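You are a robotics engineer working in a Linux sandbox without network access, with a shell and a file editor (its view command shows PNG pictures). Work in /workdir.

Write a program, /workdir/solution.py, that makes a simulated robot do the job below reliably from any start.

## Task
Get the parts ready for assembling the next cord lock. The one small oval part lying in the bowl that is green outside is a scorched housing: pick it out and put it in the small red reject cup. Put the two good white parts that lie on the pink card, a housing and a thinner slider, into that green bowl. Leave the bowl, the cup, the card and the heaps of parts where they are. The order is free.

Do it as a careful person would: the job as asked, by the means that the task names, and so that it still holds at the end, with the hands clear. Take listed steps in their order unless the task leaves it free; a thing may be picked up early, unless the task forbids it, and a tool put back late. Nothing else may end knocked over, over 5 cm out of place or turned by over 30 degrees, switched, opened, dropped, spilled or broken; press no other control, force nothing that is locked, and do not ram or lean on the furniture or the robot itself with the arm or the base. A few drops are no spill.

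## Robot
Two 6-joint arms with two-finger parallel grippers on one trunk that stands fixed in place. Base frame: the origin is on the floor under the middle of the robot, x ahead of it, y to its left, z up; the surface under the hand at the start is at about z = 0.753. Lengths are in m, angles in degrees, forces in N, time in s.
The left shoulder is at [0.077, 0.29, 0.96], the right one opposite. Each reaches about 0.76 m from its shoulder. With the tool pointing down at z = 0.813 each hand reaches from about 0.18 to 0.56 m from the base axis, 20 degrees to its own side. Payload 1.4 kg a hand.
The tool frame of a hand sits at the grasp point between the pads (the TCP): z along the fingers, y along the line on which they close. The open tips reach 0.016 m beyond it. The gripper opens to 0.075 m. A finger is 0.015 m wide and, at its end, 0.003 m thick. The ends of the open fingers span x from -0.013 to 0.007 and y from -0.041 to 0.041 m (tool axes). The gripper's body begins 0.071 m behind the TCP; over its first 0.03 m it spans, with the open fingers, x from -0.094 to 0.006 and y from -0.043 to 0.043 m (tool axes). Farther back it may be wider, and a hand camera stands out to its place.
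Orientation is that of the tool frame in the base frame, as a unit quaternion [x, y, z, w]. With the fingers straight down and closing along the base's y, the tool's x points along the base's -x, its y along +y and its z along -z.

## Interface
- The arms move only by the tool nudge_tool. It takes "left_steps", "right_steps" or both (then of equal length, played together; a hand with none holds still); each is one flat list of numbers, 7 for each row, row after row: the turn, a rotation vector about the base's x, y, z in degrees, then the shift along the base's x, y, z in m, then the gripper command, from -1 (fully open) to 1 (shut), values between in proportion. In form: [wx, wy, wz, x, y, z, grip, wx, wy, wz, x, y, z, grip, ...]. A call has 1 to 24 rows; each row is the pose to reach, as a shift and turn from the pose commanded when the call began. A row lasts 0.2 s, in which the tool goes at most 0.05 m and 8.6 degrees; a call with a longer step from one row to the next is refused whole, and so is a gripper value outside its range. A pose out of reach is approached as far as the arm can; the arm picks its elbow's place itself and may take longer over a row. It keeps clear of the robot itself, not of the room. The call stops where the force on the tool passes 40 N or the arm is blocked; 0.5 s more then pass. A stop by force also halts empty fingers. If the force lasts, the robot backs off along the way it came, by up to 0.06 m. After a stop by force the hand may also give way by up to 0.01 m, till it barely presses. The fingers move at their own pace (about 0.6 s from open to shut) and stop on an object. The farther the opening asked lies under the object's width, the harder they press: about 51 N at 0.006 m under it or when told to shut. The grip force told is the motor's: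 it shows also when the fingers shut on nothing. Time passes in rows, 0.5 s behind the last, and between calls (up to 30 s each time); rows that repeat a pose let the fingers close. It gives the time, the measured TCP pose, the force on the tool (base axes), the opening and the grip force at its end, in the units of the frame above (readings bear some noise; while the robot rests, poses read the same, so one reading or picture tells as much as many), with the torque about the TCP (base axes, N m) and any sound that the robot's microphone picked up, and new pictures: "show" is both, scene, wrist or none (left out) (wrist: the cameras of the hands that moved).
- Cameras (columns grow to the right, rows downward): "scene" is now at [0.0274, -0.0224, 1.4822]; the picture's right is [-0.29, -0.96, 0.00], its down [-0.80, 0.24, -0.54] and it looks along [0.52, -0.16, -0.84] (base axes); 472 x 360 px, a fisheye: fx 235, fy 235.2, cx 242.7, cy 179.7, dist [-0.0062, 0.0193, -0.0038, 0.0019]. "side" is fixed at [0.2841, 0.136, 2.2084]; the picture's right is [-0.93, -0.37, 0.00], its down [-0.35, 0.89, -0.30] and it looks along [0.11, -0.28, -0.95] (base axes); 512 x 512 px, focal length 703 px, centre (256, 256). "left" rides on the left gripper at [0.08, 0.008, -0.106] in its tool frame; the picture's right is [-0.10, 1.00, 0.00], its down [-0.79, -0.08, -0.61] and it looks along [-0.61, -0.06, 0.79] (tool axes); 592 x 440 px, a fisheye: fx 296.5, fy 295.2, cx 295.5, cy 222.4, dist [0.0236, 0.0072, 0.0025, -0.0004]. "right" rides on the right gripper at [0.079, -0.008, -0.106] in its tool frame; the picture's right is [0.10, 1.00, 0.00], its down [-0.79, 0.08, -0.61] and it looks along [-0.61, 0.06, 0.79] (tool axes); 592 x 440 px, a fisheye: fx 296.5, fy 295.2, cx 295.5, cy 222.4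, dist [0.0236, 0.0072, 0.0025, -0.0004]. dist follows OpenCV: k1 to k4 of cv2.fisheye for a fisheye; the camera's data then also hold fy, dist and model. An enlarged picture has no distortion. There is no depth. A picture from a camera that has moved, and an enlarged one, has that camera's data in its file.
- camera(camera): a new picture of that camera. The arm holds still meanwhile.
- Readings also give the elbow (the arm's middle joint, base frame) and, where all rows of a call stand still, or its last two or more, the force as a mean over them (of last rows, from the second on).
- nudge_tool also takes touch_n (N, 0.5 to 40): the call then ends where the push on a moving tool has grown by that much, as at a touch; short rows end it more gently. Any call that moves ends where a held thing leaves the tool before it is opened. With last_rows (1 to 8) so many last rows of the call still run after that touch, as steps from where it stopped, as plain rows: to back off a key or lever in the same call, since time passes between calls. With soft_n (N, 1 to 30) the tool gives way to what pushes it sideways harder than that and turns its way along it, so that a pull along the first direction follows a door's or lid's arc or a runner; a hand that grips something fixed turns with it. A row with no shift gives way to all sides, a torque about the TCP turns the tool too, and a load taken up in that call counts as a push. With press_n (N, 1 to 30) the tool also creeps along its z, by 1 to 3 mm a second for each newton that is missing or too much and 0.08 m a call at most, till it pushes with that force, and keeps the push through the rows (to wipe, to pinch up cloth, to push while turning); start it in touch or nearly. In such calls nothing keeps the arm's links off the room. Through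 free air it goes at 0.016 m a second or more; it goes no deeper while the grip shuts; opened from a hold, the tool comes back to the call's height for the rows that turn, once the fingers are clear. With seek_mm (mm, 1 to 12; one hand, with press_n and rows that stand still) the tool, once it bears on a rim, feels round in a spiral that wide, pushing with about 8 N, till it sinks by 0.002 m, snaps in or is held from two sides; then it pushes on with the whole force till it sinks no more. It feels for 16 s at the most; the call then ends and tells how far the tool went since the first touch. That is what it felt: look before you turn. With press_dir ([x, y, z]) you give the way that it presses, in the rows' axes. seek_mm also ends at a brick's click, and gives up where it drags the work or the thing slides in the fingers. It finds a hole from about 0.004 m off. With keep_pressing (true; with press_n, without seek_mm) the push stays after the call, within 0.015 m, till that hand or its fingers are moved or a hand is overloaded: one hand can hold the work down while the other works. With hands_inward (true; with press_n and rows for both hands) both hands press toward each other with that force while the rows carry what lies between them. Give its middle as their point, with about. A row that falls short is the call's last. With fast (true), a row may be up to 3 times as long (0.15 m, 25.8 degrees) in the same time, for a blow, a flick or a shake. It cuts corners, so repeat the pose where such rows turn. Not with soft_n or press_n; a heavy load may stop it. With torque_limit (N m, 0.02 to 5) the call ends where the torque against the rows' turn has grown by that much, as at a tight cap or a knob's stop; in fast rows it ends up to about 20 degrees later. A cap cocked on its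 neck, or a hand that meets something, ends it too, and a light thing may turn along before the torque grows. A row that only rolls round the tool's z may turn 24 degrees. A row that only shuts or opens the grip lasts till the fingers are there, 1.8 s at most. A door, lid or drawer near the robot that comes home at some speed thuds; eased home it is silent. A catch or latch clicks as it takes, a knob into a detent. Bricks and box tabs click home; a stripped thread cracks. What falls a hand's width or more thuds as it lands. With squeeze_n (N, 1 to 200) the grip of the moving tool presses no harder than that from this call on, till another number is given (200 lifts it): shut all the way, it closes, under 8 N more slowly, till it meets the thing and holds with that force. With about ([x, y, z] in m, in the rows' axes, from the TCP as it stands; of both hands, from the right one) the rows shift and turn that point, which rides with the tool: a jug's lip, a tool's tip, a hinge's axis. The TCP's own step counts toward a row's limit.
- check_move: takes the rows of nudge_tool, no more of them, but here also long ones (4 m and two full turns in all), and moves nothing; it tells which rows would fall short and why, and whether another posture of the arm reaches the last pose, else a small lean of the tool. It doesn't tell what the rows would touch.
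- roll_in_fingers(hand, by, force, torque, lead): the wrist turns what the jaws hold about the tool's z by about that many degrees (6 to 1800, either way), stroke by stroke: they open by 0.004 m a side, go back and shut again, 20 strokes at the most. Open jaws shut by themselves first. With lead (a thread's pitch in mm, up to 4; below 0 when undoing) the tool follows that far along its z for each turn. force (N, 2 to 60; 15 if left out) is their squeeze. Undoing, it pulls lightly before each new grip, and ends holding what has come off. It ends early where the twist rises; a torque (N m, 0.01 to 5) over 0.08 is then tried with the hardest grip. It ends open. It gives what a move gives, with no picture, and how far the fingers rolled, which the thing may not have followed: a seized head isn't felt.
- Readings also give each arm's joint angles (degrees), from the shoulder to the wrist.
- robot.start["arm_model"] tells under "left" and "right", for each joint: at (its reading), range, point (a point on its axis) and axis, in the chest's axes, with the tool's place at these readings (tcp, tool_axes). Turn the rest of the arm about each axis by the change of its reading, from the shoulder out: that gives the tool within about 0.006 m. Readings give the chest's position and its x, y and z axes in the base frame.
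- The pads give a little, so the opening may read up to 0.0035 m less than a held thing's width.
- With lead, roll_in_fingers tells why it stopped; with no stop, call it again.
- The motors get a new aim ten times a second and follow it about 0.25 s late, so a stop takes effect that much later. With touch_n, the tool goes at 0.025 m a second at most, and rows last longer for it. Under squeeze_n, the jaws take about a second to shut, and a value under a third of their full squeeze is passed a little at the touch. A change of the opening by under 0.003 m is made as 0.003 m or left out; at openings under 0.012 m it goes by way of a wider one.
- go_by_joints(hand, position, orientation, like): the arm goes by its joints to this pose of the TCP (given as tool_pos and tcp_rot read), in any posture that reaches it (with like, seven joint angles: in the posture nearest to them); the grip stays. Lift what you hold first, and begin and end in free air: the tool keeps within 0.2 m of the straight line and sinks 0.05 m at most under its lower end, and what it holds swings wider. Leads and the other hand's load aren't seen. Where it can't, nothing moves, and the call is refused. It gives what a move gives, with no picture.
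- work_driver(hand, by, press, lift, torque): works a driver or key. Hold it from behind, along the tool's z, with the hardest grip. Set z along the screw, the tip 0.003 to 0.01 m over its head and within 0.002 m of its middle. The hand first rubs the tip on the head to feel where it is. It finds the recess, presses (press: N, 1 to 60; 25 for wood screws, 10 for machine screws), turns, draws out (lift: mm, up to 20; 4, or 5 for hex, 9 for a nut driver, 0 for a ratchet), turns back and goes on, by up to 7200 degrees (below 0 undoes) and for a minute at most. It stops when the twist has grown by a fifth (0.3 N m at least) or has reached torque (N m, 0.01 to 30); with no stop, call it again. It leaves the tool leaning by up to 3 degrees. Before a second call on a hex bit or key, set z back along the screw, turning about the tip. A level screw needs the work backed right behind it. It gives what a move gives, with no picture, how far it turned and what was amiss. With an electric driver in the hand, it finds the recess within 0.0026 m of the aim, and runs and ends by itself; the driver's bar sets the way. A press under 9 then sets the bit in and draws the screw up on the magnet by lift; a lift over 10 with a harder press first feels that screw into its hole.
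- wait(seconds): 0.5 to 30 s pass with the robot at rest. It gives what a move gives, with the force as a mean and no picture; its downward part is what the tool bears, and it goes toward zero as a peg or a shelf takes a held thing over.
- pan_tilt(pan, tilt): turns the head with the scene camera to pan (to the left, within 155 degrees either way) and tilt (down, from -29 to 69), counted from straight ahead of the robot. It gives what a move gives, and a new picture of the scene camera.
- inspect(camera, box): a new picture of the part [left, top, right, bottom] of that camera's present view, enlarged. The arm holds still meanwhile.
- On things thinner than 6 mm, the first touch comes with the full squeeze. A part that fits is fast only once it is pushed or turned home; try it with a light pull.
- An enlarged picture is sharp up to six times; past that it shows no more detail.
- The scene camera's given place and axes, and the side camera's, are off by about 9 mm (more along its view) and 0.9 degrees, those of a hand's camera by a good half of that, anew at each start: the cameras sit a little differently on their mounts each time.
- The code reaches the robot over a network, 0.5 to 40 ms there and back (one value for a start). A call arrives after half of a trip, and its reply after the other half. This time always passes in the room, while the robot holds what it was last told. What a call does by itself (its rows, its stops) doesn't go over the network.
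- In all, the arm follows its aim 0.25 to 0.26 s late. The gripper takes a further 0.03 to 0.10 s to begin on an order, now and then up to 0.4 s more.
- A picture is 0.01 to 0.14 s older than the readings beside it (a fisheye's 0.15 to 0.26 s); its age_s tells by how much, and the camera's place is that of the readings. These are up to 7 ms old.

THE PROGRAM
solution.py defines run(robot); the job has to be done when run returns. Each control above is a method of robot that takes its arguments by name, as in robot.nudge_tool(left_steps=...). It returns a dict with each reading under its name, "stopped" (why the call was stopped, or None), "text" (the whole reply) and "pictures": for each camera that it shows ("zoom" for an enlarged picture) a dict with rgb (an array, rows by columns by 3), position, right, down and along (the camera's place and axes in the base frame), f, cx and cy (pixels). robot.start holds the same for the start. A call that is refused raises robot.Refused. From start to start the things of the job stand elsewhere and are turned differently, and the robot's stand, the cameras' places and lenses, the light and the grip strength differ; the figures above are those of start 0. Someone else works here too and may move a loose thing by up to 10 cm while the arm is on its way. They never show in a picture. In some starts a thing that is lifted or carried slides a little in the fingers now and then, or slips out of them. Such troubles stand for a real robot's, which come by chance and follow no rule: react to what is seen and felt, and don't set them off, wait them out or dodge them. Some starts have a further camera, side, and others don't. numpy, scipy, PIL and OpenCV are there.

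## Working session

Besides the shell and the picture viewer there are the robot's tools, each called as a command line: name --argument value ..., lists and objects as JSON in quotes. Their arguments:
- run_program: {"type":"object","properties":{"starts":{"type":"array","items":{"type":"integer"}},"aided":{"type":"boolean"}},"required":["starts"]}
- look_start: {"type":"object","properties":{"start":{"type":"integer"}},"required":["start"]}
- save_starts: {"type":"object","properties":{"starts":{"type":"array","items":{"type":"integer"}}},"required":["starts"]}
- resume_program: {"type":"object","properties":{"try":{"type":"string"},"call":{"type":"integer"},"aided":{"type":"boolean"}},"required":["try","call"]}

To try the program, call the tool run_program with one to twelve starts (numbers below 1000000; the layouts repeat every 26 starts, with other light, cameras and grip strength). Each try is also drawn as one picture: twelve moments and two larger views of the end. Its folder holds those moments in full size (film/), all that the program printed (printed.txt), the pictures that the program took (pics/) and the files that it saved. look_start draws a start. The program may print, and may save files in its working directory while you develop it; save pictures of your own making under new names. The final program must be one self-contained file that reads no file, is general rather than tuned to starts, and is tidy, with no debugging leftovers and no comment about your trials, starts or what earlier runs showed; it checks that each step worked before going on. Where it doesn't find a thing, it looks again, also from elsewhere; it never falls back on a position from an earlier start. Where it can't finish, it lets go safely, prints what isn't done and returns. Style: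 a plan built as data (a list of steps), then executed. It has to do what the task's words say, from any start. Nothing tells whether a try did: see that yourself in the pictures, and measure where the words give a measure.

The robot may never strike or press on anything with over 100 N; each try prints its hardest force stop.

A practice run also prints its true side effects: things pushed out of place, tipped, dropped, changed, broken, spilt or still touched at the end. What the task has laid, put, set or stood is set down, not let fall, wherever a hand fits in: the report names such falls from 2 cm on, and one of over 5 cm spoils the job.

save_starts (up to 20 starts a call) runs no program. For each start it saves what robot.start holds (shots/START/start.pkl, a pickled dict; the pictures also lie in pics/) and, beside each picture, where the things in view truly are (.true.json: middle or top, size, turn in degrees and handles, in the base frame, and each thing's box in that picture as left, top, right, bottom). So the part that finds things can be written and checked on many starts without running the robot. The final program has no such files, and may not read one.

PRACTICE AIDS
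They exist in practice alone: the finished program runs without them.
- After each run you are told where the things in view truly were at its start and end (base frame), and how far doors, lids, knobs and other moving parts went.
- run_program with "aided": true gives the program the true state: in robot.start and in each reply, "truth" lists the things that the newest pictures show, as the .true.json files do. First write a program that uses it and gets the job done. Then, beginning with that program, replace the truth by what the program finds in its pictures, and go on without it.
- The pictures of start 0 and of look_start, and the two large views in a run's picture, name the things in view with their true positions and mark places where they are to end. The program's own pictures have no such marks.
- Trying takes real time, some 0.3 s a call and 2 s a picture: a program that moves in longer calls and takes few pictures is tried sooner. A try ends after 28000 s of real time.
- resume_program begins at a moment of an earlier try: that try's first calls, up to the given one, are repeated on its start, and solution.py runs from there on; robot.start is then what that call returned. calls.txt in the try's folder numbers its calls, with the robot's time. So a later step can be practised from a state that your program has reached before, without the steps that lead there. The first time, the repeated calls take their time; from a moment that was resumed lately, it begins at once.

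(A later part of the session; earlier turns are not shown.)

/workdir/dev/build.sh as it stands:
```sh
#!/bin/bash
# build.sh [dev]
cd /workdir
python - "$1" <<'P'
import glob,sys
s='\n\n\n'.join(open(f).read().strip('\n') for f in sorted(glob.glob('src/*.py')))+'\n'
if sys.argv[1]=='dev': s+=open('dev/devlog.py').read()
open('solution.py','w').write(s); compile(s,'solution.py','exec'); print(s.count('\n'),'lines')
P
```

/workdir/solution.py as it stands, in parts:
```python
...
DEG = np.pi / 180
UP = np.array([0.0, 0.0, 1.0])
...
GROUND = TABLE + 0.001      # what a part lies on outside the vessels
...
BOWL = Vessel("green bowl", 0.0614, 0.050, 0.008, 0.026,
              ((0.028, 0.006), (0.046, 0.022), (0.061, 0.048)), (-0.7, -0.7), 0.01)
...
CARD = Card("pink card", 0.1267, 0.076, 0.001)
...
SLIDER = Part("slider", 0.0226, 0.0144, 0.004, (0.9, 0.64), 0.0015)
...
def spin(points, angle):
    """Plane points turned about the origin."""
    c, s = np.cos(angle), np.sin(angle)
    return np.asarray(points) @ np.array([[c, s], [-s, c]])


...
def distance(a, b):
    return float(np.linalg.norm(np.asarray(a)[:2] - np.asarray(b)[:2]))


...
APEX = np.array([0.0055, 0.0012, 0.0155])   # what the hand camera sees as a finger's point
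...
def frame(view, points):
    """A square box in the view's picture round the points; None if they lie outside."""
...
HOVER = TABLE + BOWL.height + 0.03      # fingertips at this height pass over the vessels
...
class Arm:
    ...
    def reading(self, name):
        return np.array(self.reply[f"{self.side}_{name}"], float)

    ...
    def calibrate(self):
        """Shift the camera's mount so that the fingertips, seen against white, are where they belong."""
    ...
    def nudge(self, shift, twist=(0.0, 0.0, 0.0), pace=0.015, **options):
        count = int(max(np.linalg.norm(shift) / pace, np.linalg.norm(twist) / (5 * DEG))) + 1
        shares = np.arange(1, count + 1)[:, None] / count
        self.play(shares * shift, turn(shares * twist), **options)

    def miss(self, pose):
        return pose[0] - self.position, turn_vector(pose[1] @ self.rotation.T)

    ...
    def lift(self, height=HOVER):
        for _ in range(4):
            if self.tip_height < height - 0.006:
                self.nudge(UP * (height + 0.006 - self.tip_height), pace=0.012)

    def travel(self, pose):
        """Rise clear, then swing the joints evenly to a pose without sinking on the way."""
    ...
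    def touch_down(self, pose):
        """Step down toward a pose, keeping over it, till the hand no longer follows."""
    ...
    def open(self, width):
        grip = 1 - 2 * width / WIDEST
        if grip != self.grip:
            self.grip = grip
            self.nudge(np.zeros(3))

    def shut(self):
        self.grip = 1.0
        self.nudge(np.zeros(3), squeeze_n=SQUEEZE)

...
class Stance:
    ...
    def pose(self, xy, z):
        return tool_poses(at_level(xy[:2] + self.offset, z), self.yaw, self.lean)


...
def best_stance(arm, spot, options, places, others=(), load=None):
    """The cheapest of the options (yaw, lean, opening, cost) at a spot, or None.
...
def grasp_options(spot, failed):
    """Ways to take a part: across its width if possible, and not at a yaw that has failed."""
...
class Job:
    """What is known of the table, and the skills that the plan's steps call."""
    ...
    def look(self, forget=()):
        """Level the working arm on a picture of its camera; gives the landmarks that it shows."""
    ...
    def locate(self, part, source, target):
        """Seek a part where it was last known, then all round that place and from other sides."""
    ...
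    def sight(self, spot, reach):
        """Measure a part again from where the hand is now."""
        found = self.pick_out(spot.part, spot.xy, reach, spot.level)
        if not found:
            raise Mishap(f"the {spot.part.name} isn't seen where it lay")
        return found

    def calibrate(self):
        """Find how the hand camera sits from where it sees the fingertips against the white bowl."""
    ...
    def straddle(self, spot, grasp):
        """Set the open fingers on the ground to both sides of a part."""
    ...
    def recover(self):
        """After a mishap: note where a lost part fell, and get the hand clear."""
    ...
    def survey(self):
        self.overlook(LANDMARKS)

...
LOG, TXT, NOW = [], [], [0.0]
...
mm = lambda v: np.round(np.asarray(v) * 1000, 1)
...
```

```bash
cd /workdir; awk '$1>=45' runs/008_start0/notes.txt | cut -c1-170
```

```text
 45  61.9    nudge [0. 0. 0.] got [ 0.8  1.2 -0.5] tw [0. 0. 0.] tip z 7.9 F [-1.2 -1.4 13.7] op 25.1
 46  64.3    nudge [ 0.   0.  78.1] got [-4.9 -3.8 55.3] tw [0. 0. 0.] tip z 63.1 F [ 0.4 -0.6 -1.8] op 25.1
 47  65.6    nudge [ 0.   0.  22.9] got [ 0.5  0.2 22.9] tw [0. 0. 0.] tip z 86.0 F [ 1.   0.1 -2.1] op 25.1
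 47  65.6 -- locate
 47  65.6 -- visit
 48  67.6   travel right [ 311.2 -123.9  891. ] miss [-1.3  0.5 -1.6] [ 35.7  19.8   0.  101.6  58.3  92.6   1.6]
 49  67.6 look right tilt [2.2 1.5] shift [-0.3  1.9 -1.5]  cup[ 312.3 -124.1] card[527.  -77.9]
 50  67.6 parts [ 312.3 -124.1] 0.035 | scorched@[ 294.2 -127.6] 5  cup 1.12 | scorched@[ 322.9 -126.5] 81  cup 1.10
 50  67.6 -- locate
 50  67.6 -- visit
 52  71.9    nudge [-1.5 -2.4 -8.7] got [ -2.2  -1.6 -13. ] tw [-0.2  0.9 -0.4] tip z 120.7 F [2.2 1.6 1.7] op 25.1
 52  71.9   travel right [505.1 -88.3 891.8] miss [ 0.7 -0.8  4.3] [26.3 57.6  0.  39.1 73.2 92.9  0.1]
 53  71.9 look right tilt [3.3 1.7] shift [-0.3  1.9 -1.8] bowl[421.8  46.6] card[532.8 -95.4]
 54  71.9 parts [532.8 -95.4] 0.06 | slider@[533.9 -94.7] 95 - 1.47 | good hou@[529.8 -54.9] 94 - 1.47
 54  71.9 -- pick_up
 54  71.9 GRASP right yaw 88 lean 20 op 37 off [0. 0.] cost 1.3
 55  75.2    nudge [0. 0. 0.] got [-0.3 -1.9  0.3] tw [0. 0. 0.] tip z 120.4 F [-5.6 -1.9 -0.1] op 37.1
 56  78.4   travel right [529.7 -57.7 847.1] miss [ 0.4  4.3 -2. ] [ 26.4  62.6   0.   37.9  69.8  76.3 -59.8]
 57  78.4 look right tilt [2.2 2.3] shift [-0.3  1.9 -1.5] bowl[425.7  49. ] card[537.3 -91.3]
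 58  78.4 parts [529.8 -54.9] 0.05 | good hou@[533.5 -50.9] 95 - 1.50 | slider@[537.8 -90.7] 97 - 1.29
 58  78.4 GRASP right yaw 89 lean 20 op 37 off [0. 0.] cost 1.4
 59  80.7    nudge [ 4.1  8.2 -2.3] got [ 5.2  8.3 -2. ] tw [ 1.3 -0.8  1.8] tip z 80.1 F [-7.7 -3.5 -1.1] op 37.1
 59  80.7   travel right [533.4 -53.8 847.1] miss [-1.1 -0.1 -0.3] [ 26.7  63.7   0.   36.4  69.   75.4 -61.2]
 60  82.4    nudge [ -1.1  -0.1 -59.3] got [ -0.8   0.8 -58.8] tw [-0.1  0.5  0.1] tip z 21.4 F [-5.3 -3.2 -0.2] op 37.1
 61  82.4 track good hou@[534.  -49.4] 96 - 1.35
 62  84.0    nudge [ 0.2  0.6 -6. ] got [ 1.4  1.3 -6.9] tw [ 0.  -0.2 -0.1] tip z 14.4 F [ 0.7 -0.7  1.2] op 37.1
 63  85.3    nudge [-1.2 -0.7 -6. ] got [-1.8 -0.1 -4.4] tw [-0.2  0.4  0. ] tip z 10.2 F [-0.6 -0.1  0.7] op 37.1
 64  86.7    nudge [ 0.6 -0.6 -6. ] got [ 0.   0.3 -4.9] tw [-0.2 -0.1 -0.1] tip z 5.1 F [-4.9 -3.5  0.8] op 37.1
 65  88.0    nudge [ 0.6 -0.9 -6. ] got [ 1.7  0.5 -2.9] tw [-0.  -0.4 -0.1] tip z 2.4 F [5.8 2.7 3.2] op 37.1
 66  89.3    nudge [-0. -0. -6.] got [ 0.1 -0.4 -0.3] tw [-0.  0. -0.] tip z 2.0 F [9.2 2.8 4.5] op 37.1
 67  90.7    nudge [-0. -0. -6.] got [ 0.3 -0.4 -0.3] tw [-0.  0. -0.] tip z 1.7 F [3.8 1.  6.6] op 37.1
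 67  90.7 TOUCH miss [-1.5 -0.6 -0.8] [-0.3  0.2 -0.1]
 67  90.7 feel [ 3.9  1.4 -3.1]
 68  90.7 track good hou@[534.2 -51.8] 96 - 1.14
 69  92.4    nudge [ 0.  0. 26.] got [-0.1  0.3  1. ] tw [0. 0. 0.] tip z 2.0 F [ 2.6  1.1 -0.3] op 37.0
 70  93.9    nudge [ 0.  0. 25.] got [-6.2 -3.3 18.1] tw [0. 0. 0.] tip z 19.6 F [ 0.3 -0.6 -3. ] op 37.1
 71  95.3    nudge [ 4.  -1.3 -6. ] got [ 4.7  0.3 -2.2] tw [ 0.5 -1.6 -0.3] tip z 17.8 F [ 5.8  3.7 -1.7] op 37.1
 72  96.6    nudge [-0. -0. -6.] got [ 2.2  1.  -0.2] tw [-0.  0.  0.] tip z 17.4 F [3.6 2.3 0.5] op 37.1
 73  98.0    nudge [-0. -0. -6.] got [-0.4  0.3 -4. ] tw [-0.  0.  0.] tip z 13.3 F [3.2 1.9 0.3] op 37.1
 74  99.3    nudge [-2.5 -2.9 -6. ] got [-1.7 -1.7 -1.2] tw [-0.5  1.2  0. ] tip z 12.3 F [-1.2 -0.2  1.2] op 37.1
 75 100.6    nudge [-0. -0. -6.] got [ 1.1  0.6 -3.9] tw [-0.  0.  0.] tip z 8.3 F [-3.  -1.9  2.4] op 37.1
 76 102.0    nudge [-1.9 -1.8 -6. ] got [-2.9 -2.2 -7.1] tw [-0.3  1.   0.1] tip z 1.5 F [-7.  -2.8  0.9] op 37.1
 77 103.3    nudge [ 0.  0. -6.] got [ 0.  -0.1 -0.3] tw [ 0. -0. -0.] tip z 1.2 F [-6.2 -2.2  4. ] op 37.0
 78 104.7    nudge [ 0.  0. -6.] got [ 0.   0.1 -0.3] tw [ 0. -0. -0.] tip z 0.9 F [-6.4 -1.   4.6] op 37.0
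 78 104.7 TOUCH miss [1.  0.4 0. ] [ 0.2 -0.1 -0.3]
 78 104.7 feel [ 3.9  1.4 -3. ]
 79 104.7 track good hou@[534.8 -53.2] 96 - 1.17
 79 104.7 STRADDLE [-0.5 -2.7]
 80 107.2    nudge [0. 0. 0.] got [2.  0.9 0.2] tw [0. 0. 0.] tip z 1.2 F [3.4 2.2 5.1] op 16.0
 80 107.2 SHUT 16.0 19.7
 81 109.7    nudge [ 0.   0.  84.8] got [-5.4 -3.6 55.7] tw [0. 0. 0.] tip z 56.6 F [ 0.2 -0.3 -1.9] op 16.0
 82 111.2    nudge [ 0.   0.  29.4] got [ 0.1  0.1 30.8] tw [0. 0. 0.] tip z 87.4 F [-0.8 -0.3 -0.6] op 16.0
 82 111.2 -- put_in
 83 113.9   travel right [428.8  41.6 847.1] miss [-2.  -0.3 -2.1] [43.9 47.8  0.  66.3 46.3 94.  -1.3]
 84 113.9 look right tilt [2.9 2.9] shift [-0.3  2.8 -4. ] bowl[432.6  57.6] card[541.7 -85.2]
 85 113.9 parts [432.6  57.6] 0.028 | 
 86 115.6    nudge [ 4.9  8.4 -0.3] got [ 6.3  8.  10.6] tw [ 0.5 -0.3  0.2] tip z 90.9 F [-4.6 -4.8 -0.4] op 16.0
 87 116.8    nudge [ -1.4   0.4 -10.9] got [-0.4 -0.1 -9.9] tw [-0.8  1.   0.1] tip z 81.0 F [-4.1 -4.5  0.1] op 16.0
 87 116.8   travel right [435.8  50.3 847.1] miss [-1.   0.5 -1. ] [44.  49.6  0.  63.  47.1 93.9 -1.3]
 88 116.8 look right tilt [2.9 2.8] shift [-0.3  2.8 -3.8] bowl[432.9  57.8] card[542.1 -84.9]
 89 118.3    nudge [ -0.7   0.7 -23.2] got [  1.7   2.6 -20.6] tw [-0.1  0.3 -0.1] tip z 60.6 F [ 0.2 -0.5  1.8] op 16.0
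 90 119.5    nudge [-2.4 -1.9 -2.6] got [-2.5 -2.6 -3.5] tw [-0.4  0.5 -0. ] tip z 57.1 F [ 0.7 -0.3  0.7] op 16.0
 90 119.5 RELEASE right yaw 44 lean 20 op 25 off [ 5.2 -5.4] cost 0.1
 91 120.8    nudge [  0.1   0.7 -29.1] got [ -0.2   0.4 -28.8] tw [ 0.2 -0.1 -0.1] tip z 28.3 F [ 0.7 -0.6  1.6] op 16.0
 92 122.2    nudge [ 0.3  0.3 -6. ] got [-0.5  0.  -5.5] tw [ 0.2 -0.1 -0.1] tip z 22.8 F [-1.  -1.   1.4] op 16.0
 93 123.5    nudge [ 0.8  0.3 -6. ] got [ 0.9  0.7 -6. ] tw [ 0.1 -0.2  0.2] tip z 16.8 F [ 0.9 -0.4  1.7] op 16.0
 94 124.9    nudge [-0.1 -0.4 -6. ] got [ 0.2  0.1 -4.8] tw [-0.3  0.1  0.4] tip z 12.0 F [-2.  -2.1  2.4] op 16.0
 95 126.2    nudge [-0.3 -0.5 -6. ] got [-1.6 -0.7 -2.9] tw [-0.3  0.2  0.2] tip z 9.1 F [-3.1 -3.2  2.8] op 16.0
 96 127.6    nudge [ 0.  0. -6.] got [ 0.   0.  -0.3] tw [ 0. -0. -0.] tip z 8.8 F [-2.9 -3.1  4. ] op 16.0
 97 128.9    nudge [ 0.  0. -6.] got [ 1.3  1.3 -0.4] tw [ 0. -0. -0.] tip z 8.4 F [-4.9 -4.3  6.9] op 16.0
 97 128.9 TOUCH miss [-0.  -1.1 -0.4] [-0.1  0.  -0. ]
 98 130.2    nudge [0. 0. 0.] got [ 0.2  0.4 -1.3] tw [0. 0. 0.] tip z 7.0 F [-4.6 -4.   6.6] op 25.0
 99 132.6    nudge [ 0.  0. 79.] got [-5.8 -6.9 46. ] tw [0. 0. 0.] tip z 53.1 F [ 0.2 -0.1 -2.2] op 25.0
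100 134.1    nudge [ 0.   0.  32.9] got [ 1.9  1.2 32.8] tw [0. 0. 0.] tip z 85.9 F [ 0.8  0.9 -1.7] op 25.0
100 134.1 -- locate
100 134.1 -- visit
103 140.8    nudge [ -1.2  -2.9 -12.7] got [ -2.6  -1.1 -10.1] tw [ 0.5  1.2 -0.2] tip z 262.5 F [0.5 0.6 1.4] op 25.0
103 140.8   travel right [ 250. -420. 1026.] miss [ 1.4 -1.8 -2.6] [-26.8  -4.8   0.   96.8  83.8  91.  -26.9]
105 145.5    nudge [ 6.4 -0.9 -3.7] got [ 7.  -2.  -4.3] tw [ 0.5 -0.5  0.6] tip z 124.3 F [-4.8  2.6 -1.6] op 75.0
105 145.5   travel left [422.7  64.4 891.5] miss [-0.6  1.1  0.6] [33.1 44.1  0.  63.2 67.5 89.9  0.1]
106 145.5 look left tilt [-0.4 -0.8] shift [0. 0. 3.] bowl[429.8  55.4]  cup[ 315.6 -123.4] card[533.4 -89.6]
107 145.5 parts [429.8  55.4] 0.035 | good hou@[436.7  49.8] 47 bowl 1.19
107 145.5 -- locate
109 151.4    nudge [-6.5  1.1  2.7] got [-7.3  1.1  2.1] tw [-0.8  0.4 -0.1] tip z 259.3 F [2.1 0.5 1.8] op 75.0
109 151.4   travel left [ 250.  420. 1026.] miss [0.8 0.  0.6] [-26.8  -0.8   0.   96.   85.6  90.8 -26.6]
110 155.2   travel right [ 509.2 -105.4  906.8] miss [-0.   3.3 -1.2] [23.9 54.3  0.  39.8 74.4 93.1 -0.4]
111 155.2 look right tilt [3.5 1.7] shift [-0.3  2.8 -2.2] bowl[417.4  47.6] card[528.7 -94.3]
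112 155.2 parts [533.9 -94.7] 0.06 | slider@[529.4 -93.4] 95 - 1.43
112 155.2 -- pick_up
112 155.2 GRASP right yaw -85 lean 0 op 34 off [0. 0.] cost 0.1
113 158.3    nudge [0. 0. 0.] got [-0.1  0.1  0. ] tw [0. 0. 0.] tip z 142.5 F [-2.2 -2.  -1.3] op 33.9
116 165.1    nudge [-2.  -5.5 -4.7] got [-3.4 -6.5 -8.6] tw [-0.7  1.  -0.7] tip z 75.9 F [-0.3 -0.5  1. ] op 33.9
116 165.1   travel right [529.4 -93.4 846. ] miss [1.4 1.  3.9] [ 19.8  59.    0.   46.7  74.4  93.7 105.2]
117 165.1 look right tilt [3.  0.3] shift [-0.3  2.8 -0.1]  cup[ 310.  -137.5] card[526.1 -91.5]
118 165.1 parts [529.4 -93.4] 0.05 | slider@[527.4 -91.5] 96 - 1.27
118 165.1 GRASP right yaw -84 lean 0 op 34 off [0. 0.] cost 0.2
118 165.1   travel right [527.4 -91.5 846. ] miss [-0.7  2.9  1.8] [ 19.8  59.    0.   46.7  74.4  93.7 105.2]
119 167.8    nudge [ -0.7   2.9 -57.2] got [  1.6   2.  -54.5] tw [0.5 0.8 1.1] tip z 23.5 F [-3.  -0.2  1. ] op 33.9
120 167.8 track slider@[527.1 -91. ] 94 - 1.15
121 169.4    nudge [-2.6  1.5 -6. ] got [-2.6 -0.1 -7.8] tw [0.4 0.2 0.6] tip z 15.8 F [ 0.3 -0.1  0.3] op 33.9
122 170.7    nudge [ 0.   1.6 -6. ] got [-0.1  1.  -7.2] tw [ 0.2 -0.   0.3] tip z 8.6 F [1.1 0.9 0.9] op 33.9
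123 172.1    nudge [ 0.1  0.6 -6. ] got [-2.3  0.  -6.8] tw [-0.   0.2 -0.1] tip z 1.7 F [-4.9 -2.3  0.5] op 33.9
124 173.4    nudge [ 0.  0. -6.] got [ 0.   0.  -0.5] tw [ 0. -0. -0.] tip z 1.2 F [-2.5 -0.7  4.3] op 33.9
125 174.7    nudge [ 0.  0. -6.] got [ 0.1 -0.1 -0.3] tw [ 0. -0. -0.] tip z 0.9 F [-6.7 -2.4  4.3] op 33.9
125 174.7 TOUCH miss [ 2.3  0.7 -0.1] [ 0.1 -0.5 -0.1]
125 174.7 feel [ 3.8  1.5 -2.9]
126 174.7 track slider@[526.9 -89.5] 94 - 0.92
126 174.7 STRADDLE [-1.8  2.4]
127 177.2    nudge [0. 0. 0.] got [ 3.5  2.7 -0.3] tw [0. 0. 0.] tip z 0.8 F [-3.6 -1.4  2.7] op 13.4
127 177.2 SHUT 13.4 20.3
128 180.0 !! play the right arm stopped: stopped in row 10 (right hand): the held thing left the tool; the commanded pose is now the measured one
128 180.0 -- recover
130 183.4    nudge [0. 0. 0.] got [-0.7 -0.3 -2.8] tw [0. 0. 0.] tip z 61.5 F [4.  1.3 0.2] op 30.1
131 184.9    nudge [ 0.   0.  24.5] got [-2.2 -0.9 21.3] tw [0. 0. 0.] tip z 82.5 F [-4.6 -1.6 -1.9] op 30.1
131 184.9 -- locate
133 190.7   travel right [ 498.5 -102.4  906.8] miss [-2.5  0.4  0.8] [24.5 57.9  0.  34.4 79.3 92.4  0.8]
134 190.7 look right tilt [3.3 1.4] shift [-0.4  2.8 -2.7] bowl[417.   48.5] card[529.3 -92.4]
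135 190.7 parts [523.  -91.4] 0.06 | slider@[523.3 -94.9] 97 - 1.47
135 190.7 -- pick_up
135 190.7 GRASP right yaw 97 lean 10 op 34 off [0. 0.] cost 0.4
136 194.1    nudge [0. 0. 0.] got [-0.5 -0.3 -1.1] tw [0. 0. 0.] tip z 135.0 F [7.2 2.3 0.8] op 33.9
138 198.8    nudge [ -2.3   0.3 -13.1] got [ -3.1  -0.1 -14.5] tw [-0.9  1.   0.6] tip z 78.5 F [-3.8 -3.   0. ] op 33.9
138 198.8   travel right [523.5 -97.  846.8] miss [0.8 0.4 1.4] [ 26.   62.3   0.   39.2  75.5  83.9 -70.7]
139 198.8 look right tilt [2.5 1.4] shift [-0.4  2.8 -3. ] bowl[421.1  49.7]  cup[ 318.9 -136.3] card[534.6 -89.4]
140 198.8 parts [523.3 -94.9] 0.05 | slider@[527.9 -92.2] 96 - 1.23
140 198.8 GRASP right yaw 96 lean 15 op 34 off [0. 0.] cost 0.6
141 200.9    nudge [5.5 2.7 1.9] got [ 4.   5.3 -2.6] tw [ 5.6  0.3 -0.6] tip z 75.3 F [ 0.5 -0.3 -0.4] op 33.9
141 200.9   travel right [528.2 -94.7 847. ] miss [ 1.5 -2.6  4.5] [ 24.8  62.3   0.   39.5  73.9  79.1 -71.7]
142 202.6    nudge [  1.5  -2.6 -54.5] got [  4.7  -1.4 -45.4] tw [ 0.7 -0.5 -0.6] tip z 29.8 F [0.2 0.4 1.1] op 33.9
143 203.8    nudge [-3.2 -1.2 -9.1] got [ -4.8  -1.4 -12.6] tw [-0.2  0.9  0.1] tip z 17.3 F [-0.8 -0.9  1.9] op 33.9
144 203.8 track slider@[529.1 -96. ] 99 - 1.05
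145 205.3    nudge [ 2.8 -3.6 -6. ] got [ 3.1 -3.  -7.1] tw [ 0.1 -0.6 -0.1] tip z 10.4 F [0.8 0.9 1.4] op 33.9
146 206.6    nudge [-0.3 -0.6 -6. ] got [-0.2 -0.7 -3.9] tw [-0.1  0.   0.2] tip z 6.4 F [-0.2  0.4  0.9] op 33.9
147 207.9    nudge [-0.1  0.1 -6. ] got [-1.  -0.2 -5.6] tw [-0.2  0.1  0.2] tip z 0.9 F [2.4 0.9 2.3] op 33.9
148 209.3    nudge [ 0.  0. -6.] got [ 0.1  0.  -0.4] tw [ 0. -0. -0.] tip z 0.5 F [ 1.  -0.2  5.2] op 33.8
149 210.6    nudge [ 0.  0. -6.] got [-0.1  0.3  0.1] tw [ 0.  0. -0.] tip z 0.6 F [ 0.3 -0.2  6.7] op 33.8
149 210.6 TOUCH miss [0.9 0.  0.4] [ 0.   0.1 -0.1]
149 210.6 feel [ 3.5  1.5 -2.3]
150 210.6 track slider@[528.5 -96.9] 100 - 1.02
150 210.6 STRADDLE [-0.4 -0.1]
151 213.7 !! play the right arm stopped: stopped in row 1 (right hand): the held thing left the tool; the commanded pose is now the measured one
151 213.7 -- recover
153 217.1    nudge [0. 0. 0.] got [-0.6 -0.2 -0.5] tw [0. 0. 0.] tip z 2.7 F [ 2.1  0.3 -0.1] op 30.4
154 219.4    nudge [ 0.   0.  83.3] got [-2.3 -1.6 72.9] tw [0. 0. 0.] tip z 75.9 F [ 1.3  0.  -1.8] op 30.4
154 219.4 -- locate
155 223.1   travel right [ 503.4 -103.1  906.8] miss [-2.9 -0.7 -7.1] [24.8 57.4  0.  33.  79.4 93.5  0. ]
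156 223.1 look right tilt [3.5 1.5] shift [-0.3  2.4 -2.8] bowl[418.3  47.9] card[530.6 -92.6]
157 223.1 parts [527.9 -92.2] 0.06 | slider@[534.3 -89.9] 110 - 1.51
157 223.1 -- pick_up
157 223.1 GRASP right yaw -82 lean 0 op 34 off [0. 0.] cost 2.5
158 226.1    nudge [0. 0. 0.] got [-0.9 -0.4 -4.2] tw [0. 0. 0.] tip z 142.6 F [3.6 1.6 0.4] op 34.4
161 232.7    nudge [  0.1  -3.2 -12.6] got [ -0.7  -3.8 -16.7] tw [ 0.3  0.5 -0.5] tip z 75.8 F [-4.6 -0.5  0.4] op 34.4
161 232.7   travel right [534.3 -89.9 846. ] miss [0.8 0.6 4.1] [ 20.2  62.9   0.   39.2  78.   94.1 102.3]
162 232.7 look right tilt [3.  0.3] shift [-0.3  2.4  0.5]  cup[ 310.8 -138.5] card[527.6 -92. ]
163 232.7 parts [534.3 -89.9] 0.05 | slider@[531.4 -90.2] 110 - 1.25
163 232.7 GRASP right yaw -82 lean 0 op 34 off [0. 0.] cost 2.6
163 232.7   travel right [531.4 -90.2 846. ] miss [-2.   0.2  0.8] [ 20.2  62.9   0.   39.2  78.   94.1 102.3]
164 235.4    nudge [ -2.    0.2 -58.2] got [  0.8   0.6 -54. ] tw [0.9 1.  0. ] tip z 25.0 F [ 0.3 -0.4  1.6] op 34.4
165 235.4 track slider@[530.9 -90.1] 108 - 1.04
166 237.0    nudge [-3.3 -0.2 -6. ] got [-2.8 -0.2 -6.8] tw [0.1 0.5 0.3] tip z 18.3 F [ 1.2 -0.4  1.5] op 34.4
167 238.3    nudge [-0.5 -0.  -6. ] got [-0.6 -0.4 -4.9] tw [ 0.  -0.2  0.3] tip z 13.4 F [1.7 0.8 0.4] op 34.4
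168 239.6    nudge [ 0.1  0.4 -6. ] got [ 0.3  0.3 -6.6] tw [ 0.  -0.2  0.3] tip z 6.8 F [-0.7  0.5  1.6] op 34.4
169 241.0    nudge [-0.2  0.1 -6. ] got [ 0.1  0.3 -5. ] tw [-0.1  0.2  0. ] tip z 1.7 F [-2.7 -0.5  3. ] op 34.2
170 242.3    nudge [-0. -0. -6.] got [-0.2  0.4 -0.3] tw [-0.  0.  0.] tip z 1.4 F [4.5 2.  5.2] op 34.4
171 243.7    nudge [-0. -0. -6.] got [ 0.2 -0.4 -0.3] tw [-0.  0. -0.] tip z 1.2 F [-6.9 -3.4  5.2] op 34.4
171 243.7 TOUCH miss [-0.3 -0.2 -0.3] [-0.5  0.1 -0.1]
171 243.7 feel [ 3.6  1.5 -2.5]
172 243.7 track LOST
172 243.7 STRADDLE [ 0.1 -0.4]
173 246.2    nudge [0. 0. 0.] got [0.1 0.  0. ] tw [0. 0. 0.] tip z 1.0 F [-4.  -1.2  4.2] op 13.4
173 246.2 SHUT 13.4 19.0
174 248.7    nudge [ 0.  0. 85.] got [-5.7 -2.  55.6] tw [0. 0. 0.] tip z 56.4 F [ 4.7  2.  -0.5] op 13.4
175 250.2    nudge [ 0.   0.  29.6] got [-0.1 -0.2 32.1] tw [0. 0. 0.] tip z 88.5 F [-0.7  0.1 -2. ] op 13.4
175 250.2 -- put_in
176 254.5 !! play the right arm stopped: stopped in row 17 (right hand): the held thing left the tool; the commanded pose is now the measured one
176 254.5 -- recover
178 257.9    nudge [0. 0. 0.] got [ 0.2 -0.2  0. ] tw [0. 0. 0.] tip z 84.7 F [-0.6 -1.5 -0.2] op 30.1
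178 257.9 -- locate
179 259.9   travel right [413.1   2.5 906.8] miss [0.2 0.6 5.1] [41.1 50.4  0.  49.6 72.5 92.3  0.7]
180 259.9 look right tilt [2.4 2.2] shift [-0.3  2.3 -3.2] bowl[428.8  56.7] card[541.3 -83.2]
181 259.9 parts [433.4  20. ] 0.06 | scorched@[437.2  44.9] 61 bowl 1.18 | good hou@[428.2  70.6] 17 bowl 1.13
182 259.9 parts [533.4  20. ] 0.06 | 
183 259.9 parts [483.4 106.6] 0.06 | good hou@[428.1  70.3] 18 bowl 1.13
184 259.9 parts [383.4 106.6] 0.06 | good hou@[428.2  70.4] 18 bowl 1.17
185 259.9 parts [333.4  20. ] 0.06 | 
186 259.9 parts [383.4 -66.6] 0.06 | 
187 259.9 parts [483.4 -66.6] 0.06 | 
187 259.9 -- visit
188 269.2   travel right [411.4  39.9 891.8] miss [ 1.1  1.4 -7.7] [45.  54.4  0.  41.9 73.1 93.5  0.2]
189 269.2 look right tilt [2.5 2.5] shift [-0.3  2.3 -3.6] bowl[432.4  58.3] card[544.1 -81.9]
190 269.2 parts [432.4  58.3] 0.035 | good hou@[431.7  71.9] 18 bowl 1.23 | good hou@[440.7  46.7] 61 bowl 1.17
192 275.5   travel right [ 250. -420. 1026.] miss [-3.7 -0.4  1.8] [-26.1  -3.2   0.   96.5  83.5  91.5 -26.5]
193 279.2   travel left [389.2   1.1 937. ] miss [ 1.   2.1 -2.5] [ 42.4  39.7   0.   59.7  75.  103.   64.6]
194 279.2 look left tilt [ 0.2 -0.1] shift [0.  0.  3.2] bowl[427.3  55.2] card[531.1 -90.7]
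195 279.2 parts [433.4  20. ] 0.06 | good hou@[427.9  69.2] 16 bowl 1.21 | good hou@[435.   43.6] 58 bowl 1.18
196 279.2 parts [533.4  20. ] 0.06 | 
197 279.2 parts [483.4 106.6] 0.06 | good hou@[427.8  69. ] 15 bowl 1.21
198 279.2 parts [383.4 106.6] 0.06 | good hou@[427.9  69.1] 15 bowl 1.23
199 279.2 parts [333.4  20. ] 0.06 | 
200 279.2 parts [383.4 -66.6] 0.06 | 
201 279.2 parts [483.4 -66.6] 0.06 | 
203 293.0   travel left [439.2  67.7 937. ] miss [-1.5 -0.6  6.7] [ 31.2  39.    0.   63.   71.8  76.1 -64.7]
204 293.0 look left tilt [-0.5 -1. ] shift [0.  0.  3.8] bowl[433.1  54.9]  cup[ 319.7 -122.2] card[538.3 -88.6]
205 293.0 parts [433.4  20. ] 0.06 | good hou@[434.2  68.2] 14 bowl 1.23 | scorched@[443.5  45.4] 58 bowl 1.09
206 293.0 parts [533.4  20. ] 0.06 | 
207 293.0 parts [483.4 106.6] 0.06 | 
208 293.0 parts [383.4 106.6] 0.06 | 
209 293.0 parts [333.4  20. ] 0.06 | 
210 293.0 parts [383.4 -66.6] 0.06 | 
211 293.0 parts [483.4 -66.6] 0.06 | 
212 303.1   travel left [384.3  56.9 987. ] miss [-1.2 -1.2  0.5] [36.6 27.6  0.  68.8 70.1 89.9 -0.4]
213 303.1 look left tilt [ 0.1 -1. ] shift [0.  0.  2.8] bowl[430.6  57.9]  cup[ 315.9 -119.8] card[534.3 -86.6]
214 303.1 parts [433.4  20. ] 0.06 | good hou@[432.1  71.4] 15 bowl 1.29 | slider@[439.   48.1] 58 bowl 1.23
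214 303.1 -- locate
214 303.1 -- visit
215 306.3   travel left [420.4  64.5 891.5] miss [ 2.6  1.6 -7. ] [33.4 42.8  0.  64.3 67.7 89.8  0. ]
216 306.3 look left tilt [-0.3 -0.8] shift [0.  0.  2.7] bowl[430.5  56.6]  cup[ 316.8 -122.3] card[535.3 -87.6]
217 306.3 parts [430.5  56.6] 0.035 | good hou@[431.9  70.1] 15 bowl 1.34 | slider@[439.   46.9] 58 bowl 1.21
218 310.7   travel left [ 250.  420. 1026.] miss [-3.3 -1.1  3.1] [-26.6   0.    0.   95.6  85.1  90.7 -26.5]
```

View /workdir/runs/008_start0/film.png

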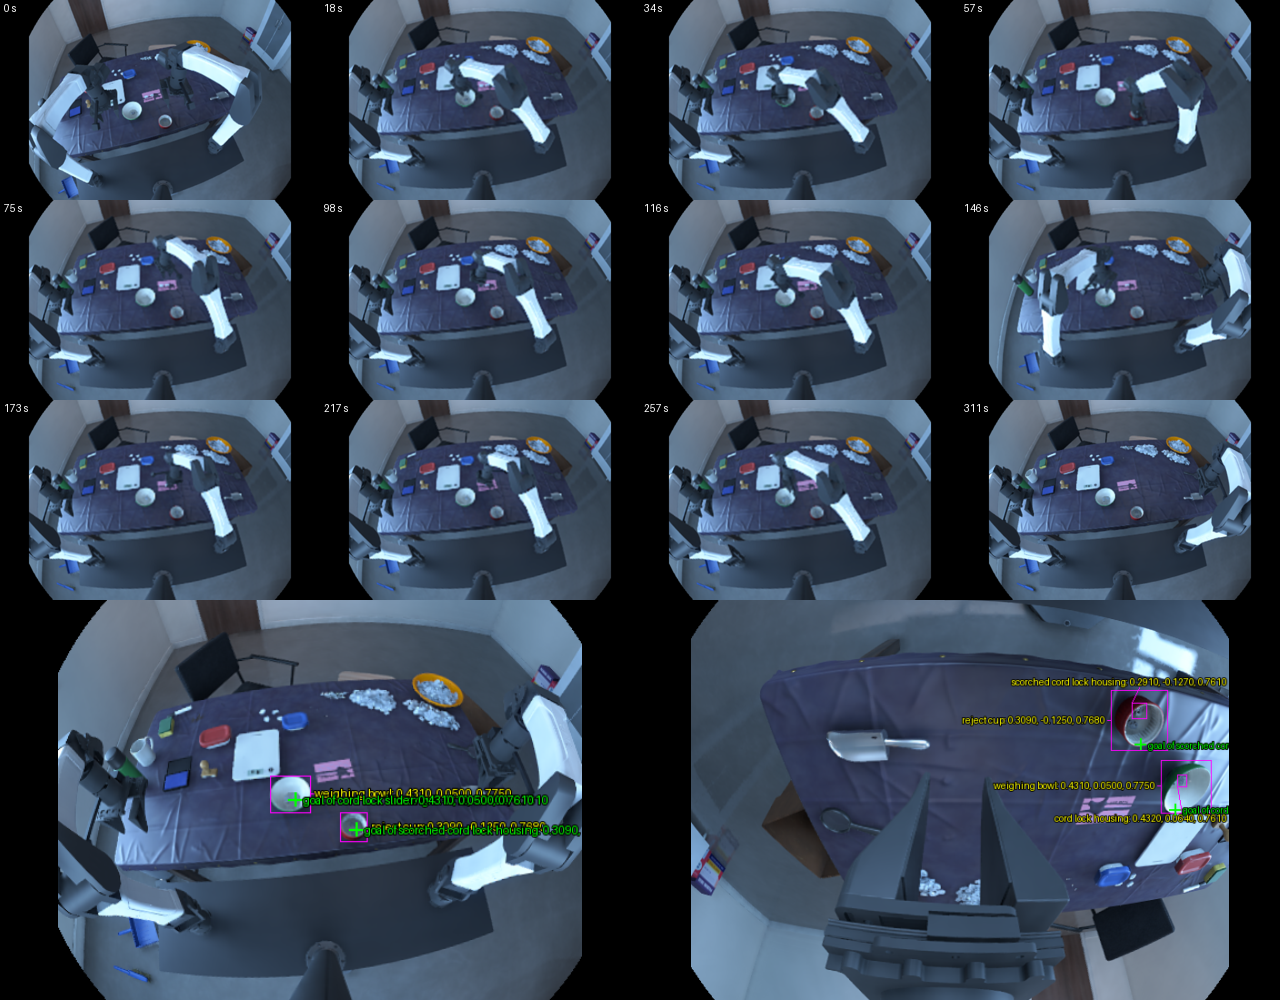

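```bash
cd /workdir; grep -v nudge runs/008_start11/notes.txt | cut -c1-150 | grep -v -e travel -e '-- ' | head -120
```

```text
  4   6.8 overlook bowl[530.5 155.2] card[628.4   4.1]  cup[ 440.1 -127.2]
  7  11.8 look left tilt [-0.2 -2.6] shift [ 0.   0.  -6.5] bowl[523.6 159.5]  cup[ 442.6 -122.4] card[626.9  12.8]
  8  11.8 parts [523.6 159.5] 0.035 | scorched@[524.1 159.3] 93 bowl 1.13
  8  11.8 GRASP left yaw 93 lean 0 op 30 off [0. 0.] cost 0.0
 11  15.5 calibrate left True [-7.3 -4.5  8.7]
 16  23.5 look left tilt [-0.3 -1.3] shift [0.  0.  0.9] bowl[532. 154.]
 17  23.5 parts [524.1 159.3] 0.05 | scorched@[531.9 153.7] 92 bowl 1.24
 17  23.5 GRASP left yaw 92 lean 0 op 30 off [0. 0.] cost 0.0
 21  28.5 track scorched@[531.  150.5] 92 bowl 1.18
 27  36.5 TOUCH miss [-1.1  0.3  1. ] [-0.   0.2  0.1]
 27  36.5 feel [-8.  -4.5  9.8]
 28  36.5 track scorched@[530.9 149.6] 94 bowl 0.89
 28  36.5 STRADDLE [0.1 1.2]
 29  38.5 SHUT 16.1 18.8
 36  51.5 look left tilt [-0.5 -1.5] shift [-0.  -0.7  1. ]  cup[ 444.7 -131.6] card[628.1   7.5]
 37  51.5 parts [ 444.7 -131.6] 0.028 | 
 39  53.2 look left tilt [-0.4 -1.7] shift [-0.  -0.7  1. ]  cup[ 444.3 -131.8] card[627.9   6.9]
 42  57.4 RELEASE left yaw -48 lean 30 op 25 off [0. 0.] cost 2.9
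 49  66.4 TOUCH miss [-4.4  5.  -2.9] [ 1.4  1.1 -0.1]
 57  81.5 look right tilt [-2.5 -2. ] shift [ 0.   0.  -6.2]  cup[ 445.5 -133.1] card[645.7 -10.4]
 58  81.5 parts [ 445.5 -133.1] 0.035 | earlier @[ 456.1 -110.3] 145  cup 1.10 | scorched@[ 454.5 -143.5] 125  cup 1.09
 68  95.5 look left tilt [ 0.  -2.2] shift [-0.  -0.7  2.1]  cup[ 448.1 -133.9] card[632.    2.6]
 69  95.5 parts [632.    2.6] 0.06 | good hou@[631.9  42.5] 92 - 1.57 | slider@[633.4   3. ] 92 - 1.41
 69  95.5 GRASP left yaw -4 lean 40 op 39 off [0. 0.] cost 8.8
 73 102.5 look left tilt [ 0.3 -1.7] shift [-0.  -0.7  2.4] card[635.5   2.7]
 74 102.5 parts [631.9  42.5] 0.05 | good hou@[634.8  42.8] 92 - 1.60 | slider@[636.5   3.2] 92 - 1.47
 74 102.5 GRASP left yaw -4 lean 40 op 39 off [0. 0.] cost 8.8
 76 105.5 track good hou@[634.3  42.6] 92 - 1.22
 81 112.3 TOUCH miss [ 0.7 -0.8 -1.5] [-0.3 -0.3 -0.1]
 81 112.3 feel [-5.8 -4.4  6.2]
 82 112.3 track good hou@[632.  42.] 92 - 0.97
 93 127.6 TOUCH miss [ 0.4 -0.4  0.1] [-0.5 -0.2 -0.3]
 93 127.6 feel [-6.2 -4.4  6.8]
 94 127.6 track good hou@[631.1  39.8] 92 - 1.03
 94 127.6 STRADDLE [-0.1 -2.1]
 95 129.4 SHUT 25.0 19.1
100 137.1 look left tilt [ 0.3 -2.4] shift [ 3.2 -1.   0.9] bowl[536.2 152.8] card[635.8   8. ]
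101 137.1 parts [536.2 152.8] 0.028 | 
102 137.1 look left tilt [ 0.3 -2.5] shift [ 3.2 -1.   0.9] bowl[536.3 152.9] card[635.9   8.1]
104 140.6 RELEASE left yaw -17 lean 25 op 34 off [10.7 -3.3] cost 0.9
111 149.7 TOUCH miss [-1.6  0.4 -2.2] [ 0.1  0.2 -0.3]
117 157.4 look left tilt [ 0.1 -2.5] shift [ 3.2 -1.  -1.6] bowl[536.3 153.1]  cup[ 451.9 -124.2] card[635.9   8.6]
118 157.4 parts [536.3 153.1] 0.035 | good hou@[546.6 152.3] 79 bowl 1.32
120 159.8 look left tilt [-0.1 -2.1] shift [ 3.2 -1.   0.4]  cup[ 448.6 -133.1] card[632.5   4.1]
121 159.8 parts [633.4   3. ] 0.06 | slider@[633.9   4.5] 92 - 1.40
121 159.8 GRASP left yaw -4 lean 45 op 36 off [0. 0.] cost 10.4
125 165.8 look left tilt [ 0.4 -1.7] shift [ 3.2 -1.   1.5] card[633.2  -0.5]
126 165.8 parts [633.9   4.5] 0.05 | slider@[634.  -0.] 91 - 1.50
126 165.8 GRASP left yaw -5 lean 45 op 36 off [0. 0.] cost 10.4
128 168.8 track slider@[629.3   0. ] 91 - 0.90
131 173.6 TOUCH miss [ 2.6 -1.8 -1.3] [-0.4 -0.6 -0.4]
131 173.6 feel [-4.2 -4.3  3.3]
132 173.6 track LOST
132 173.6 STRADDLE [-1.1 -1.5]
133 176.4 SHUT 0.0 27.5
133 176.4 !! pick_up the fingers missed the slider
140 186.7 look left tilt [ 0.3 -1.8] shift [ 7.1 -1.4 -0.5]  cup[ 450.5 -130.1] card[634.1   8.9]
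141 186.7 parts [634.  -0.] 0.06 | slider@[637.4   7.2] 94 - 1.40
141 186.7 GRASP left yaw -2 lean 45 op 36 off [0. 0.] cost 11.4
145 193.7 look left tilt [ 0.5 -1.6] shift [ 7.1 -1.4  0.5] card[633.3  -0.5]
146 193.7 parts [637.4   7.2] 0.05 | slider@[636.  -2.] 94 - 1.48
146 193.7 GRASP left yaw -2 lean 45 op 36 off [0. 0.] cost 11.4
149 197.8 track slider@[631.9  -1.6] 93 - 0.88
152 202.2 TOUCH miss [ 3.7 -3.4 -0.9] [-1.  -0.9 -0.4]
152 202.2 feel [-3.3 -4.3  1.9]
153 202.2 track LOST
153 202.2 STRADDLE [ 2.1 -3.3]
154 204.8 SHUT 0.0 38.6
154 204.8 !! pick_up the fingers missed the slider
160 214.4 look left tilt [ 0.2 -1.8] shift [ 8.8 -1.4 -1.7]  cup[ 450.7 -130. ] card[634.3   9.1]
161 214.4 parts [636.  -2.] 0.06 | slider@[637.5   7.5] 94 - 1.41
161 214.4 GRASP left yaw -2 lean 45 op 36 off [0. 0.] cost 12.4
165 220.7 look left tilt [ 0.5 -1.6] shift [ 8.8 -1.4  0.2] card[633.2  -0.5]
166 220.7 parts [637.5   7.5] 0.05 | slider@[635.8  -2. ] 94 - 1.51
166 220.7 GRASP left yaw -2 lean 45 op 36 off [0. 0.] cost 12.4
169 224.8 track LOST
174 231.6 TOUCH miss [ 0.1 -0.5  0.5] [-0.1  0.2 -0.2]
174 231.6 feel [-4.4 -4.3  3.8]
175 231.6 track LOST
175 231.6 STRADDLE [ 2.3 -0.5]
176 234.4 SHUT 0.9 0.1
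176 234.4 !! pick_up the fingers missed the slider
183 244.9 look left tilt [ 0.3 -1.8] shift [ 6.6 -1.3 -0.2]  cup[ 450.1 -130.2] card[633.8   8.5]
184 244.9 parts [635.8  -2. ] 0.06 | slider@[641.6   4.4] 89 - 1.40
184 244.9 GRASP left yaw -7 lean 45 op 36 off [0. 0.] cost 13.4
188 251.0 look left tilt [ 0.5 -1.7] shift [ 6.6 -1.3  0.8] card[633.3   0.1]
189 251.0 parts [641.6   4.4] 0.05 | slider@[640.4  -3.9] 90 - 1.44
189 251.0 GRASP left yaw -6 lean 45 op 36 off [0. 0.] cost 13.5
192 255.1 track LOST
199 264.4 TOUCH miss [-0.5 -0.4  0.1] [-0.1  0.3 -0.2]
199 264.4 feel [-4.7 -4.3  4.3]
200 264.4 track LOST
200 264.4 STRADDLE [ 0.1 -0.5]
201 267.1 SHUT 0.0 38.2
201 267.1 !! pick_up the fingers missed the slider
208 277.8 look left tilt [ 0.3 -1.9] shift [ 6.  -1.2 -0.6]  cup[ 450.  -130.4] card[633.7   7.7]
209 277.8 parts [640.4  -3.9] 0.06 | slider@[656.5  -0.1] 80 - 1.50
209 277.8 GRASP left yaw -16 lean 45 op 36 off [0. 0.] cost 15.2
213 284.3 look left tilt [ 0.5 -1.9] shift [ 6.  -1.2 -0.6] card[632.2  -0.1]
214 284.3 parts [656.5  -0.1] 0.05 | slider@[654.3  -8. ] 80 - 1.49
214 284.3 GRASP left yaw -16 lean 45 op 36 off [0. 0.] cost 15.7
217 288.4 track LOST
223 296.5 TOUCH miss [-2.7  2.3  1.5] [ 0.6  0.8 -0.1]
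223 296.5 feel [-8.  -4.5  9.9]
224 296.5 track LOST
234 310.6 TOUCH miss [-1.2  1.  -0.9] [ 0.3  0.5 -0.1]
234 310.6 feel [-6.  -4.4  6.5]
235 310.6 track LOST
235 310.6 STRADDLE [-2.9 -0.3]
236 313.4 SHUT 0.6 0.5
236 313.4 !! pick_up the fingers missed the slider
243 323.5 look left tilt [ 0.4 -2.2] shift [ 3.6 -0.5  0.7]  cup[ 450.1 -129.2] card[634.    7.5]
244 323.5 parts [654.3  -8. ] 0.06 | slider@[673.   -8.9] 77 - 1.26
244 323.5 !! plan_grasp no hand gets at the slider
248 329.8 look left tilt [ 0.3 -2.3] shift [ 3.6 -0.5  1.2]  cup[ 450.5 -129.9] card[634.3   6.8]
249 329.8 parts [673.   -8.9] 0.06 | slider@[673.3  -9.6] 77 - 1.24
249 329.8 !! plan_grasp no hand gets at the slider
251 333.3 look left tilt [ 0.2 -2.3] shift [ 3.6 -0.5  1.1]  cup[ 450.5 -130.1] card[634.3   6.7]
252 333.3 parts [673.3  -9.6] 0.06 | slider@[673.3  -9.7] 77 - 1.26
252 333.3 !! plan_grasp no hand gets at the slider
```

```bash
cd /workdir; cat > dev/x_grip.py <<'P'

def truth(job, name='cord lock slider'):
    arm = job.arm
    box = frame(arm.eye, np.array([APEX + (a, b, 0) for a in (-.025, .025) for b in (-.025, .025)]))
    r = job.robot.inspect(camera=arm.side, box=box)
    ts = [t for t in r['truth'] if t['name'] == name]
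    if not ts: return 'none'
    t = min(ts, key=lambda t: distance(t['centre'], arm.position))
    return '#%d dz %.0f t%d' % (len(LOG) - 1, (t['centre'][2] - arm.tip_height) * 1000, t['tilt'])
def trial(job, lean, quarter, squeeze, unload=0):
    global SQUEEZE
    SQUEEZE = squeeze
    arm = job.arm
    spot = job.spots[SLIDER]
    opts = [o for o in grasp_options(spot, []) if abs(o[1] - lean * DEG) < 0.01 and (o[2] > 0.035) == bool(quarter)]
    g = best_stance(arm, spot, opts, job.places)
    if g is None: return print('no stance', lean, quarter)
    arm.open(g.opening); arm.travel(g.pose(spot.xy, HOVER)); job.look(); spot = job.sight(spot, 0.05)
    spot = job.straddle(spot, g)
    out = [f'lean {lean} q{quarter} sq {squeeze} un {unload} yaw {g.yaw / DEG:.0f} miss {mm(spin(arm.miss(g.pose(spot.xy, spot.level))[0][:2], -g.yaw))} mount {mm(arm.mount)}']
    try:
        if unload: arm.nudge(UP * unload / 1000)
        arm.shut(); out.append('op %.1f F %.0f ' % (arm.opening * 1000, arm.reading('gripper_force')) + truth(job))
        if arm.holding:
            arm.lift(GROUND + 0.015); out.append(truth(job))
            arm.reply = job.robot.wait(seconds=15); out.append('op %.1f ' % (arm.opening * 1000) + truth(job))
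            for k in range(2):
                arm.nudge(np.zeros(3), (0, 0, (-1) ** k * 0.4))
            out.append('op %.1f ' % (arm.opening * 1000) + truth(job))
            arm.touch_down(g.pose(spot.xy, spot.level))
    except Mishap as e:
        out.append('LOST')
    print(' | '.join(out))
    arm.open(g.opening); arm.lift()
def _run(robot):
    job = Job(robot); job.survey(); job.calibrate(); job.locate(SLIDER, CARD, BOWL)
    for t in TRIALS:
        try: trial(job, *t)
        except Mishap as e: print(t, e); job.recover(); job.locate(SLIDER, CARD, BOWL)
P
cat > dev/x.sh <<'P'
#!/bin/bash
cd /workdir; dev/build.sh dev; cat dev/$1.py >> solution.py; echo "$2" >> solution.py
P
chmod +x dev/x.sh; dev/x.sh x_grip "TRIALS=[(10,0,20),(10,0,6),(10,0,200),(0,0,20),(0,0,6),(25,0,20),(0,1,20)]"
```

```text
1403 lines
```

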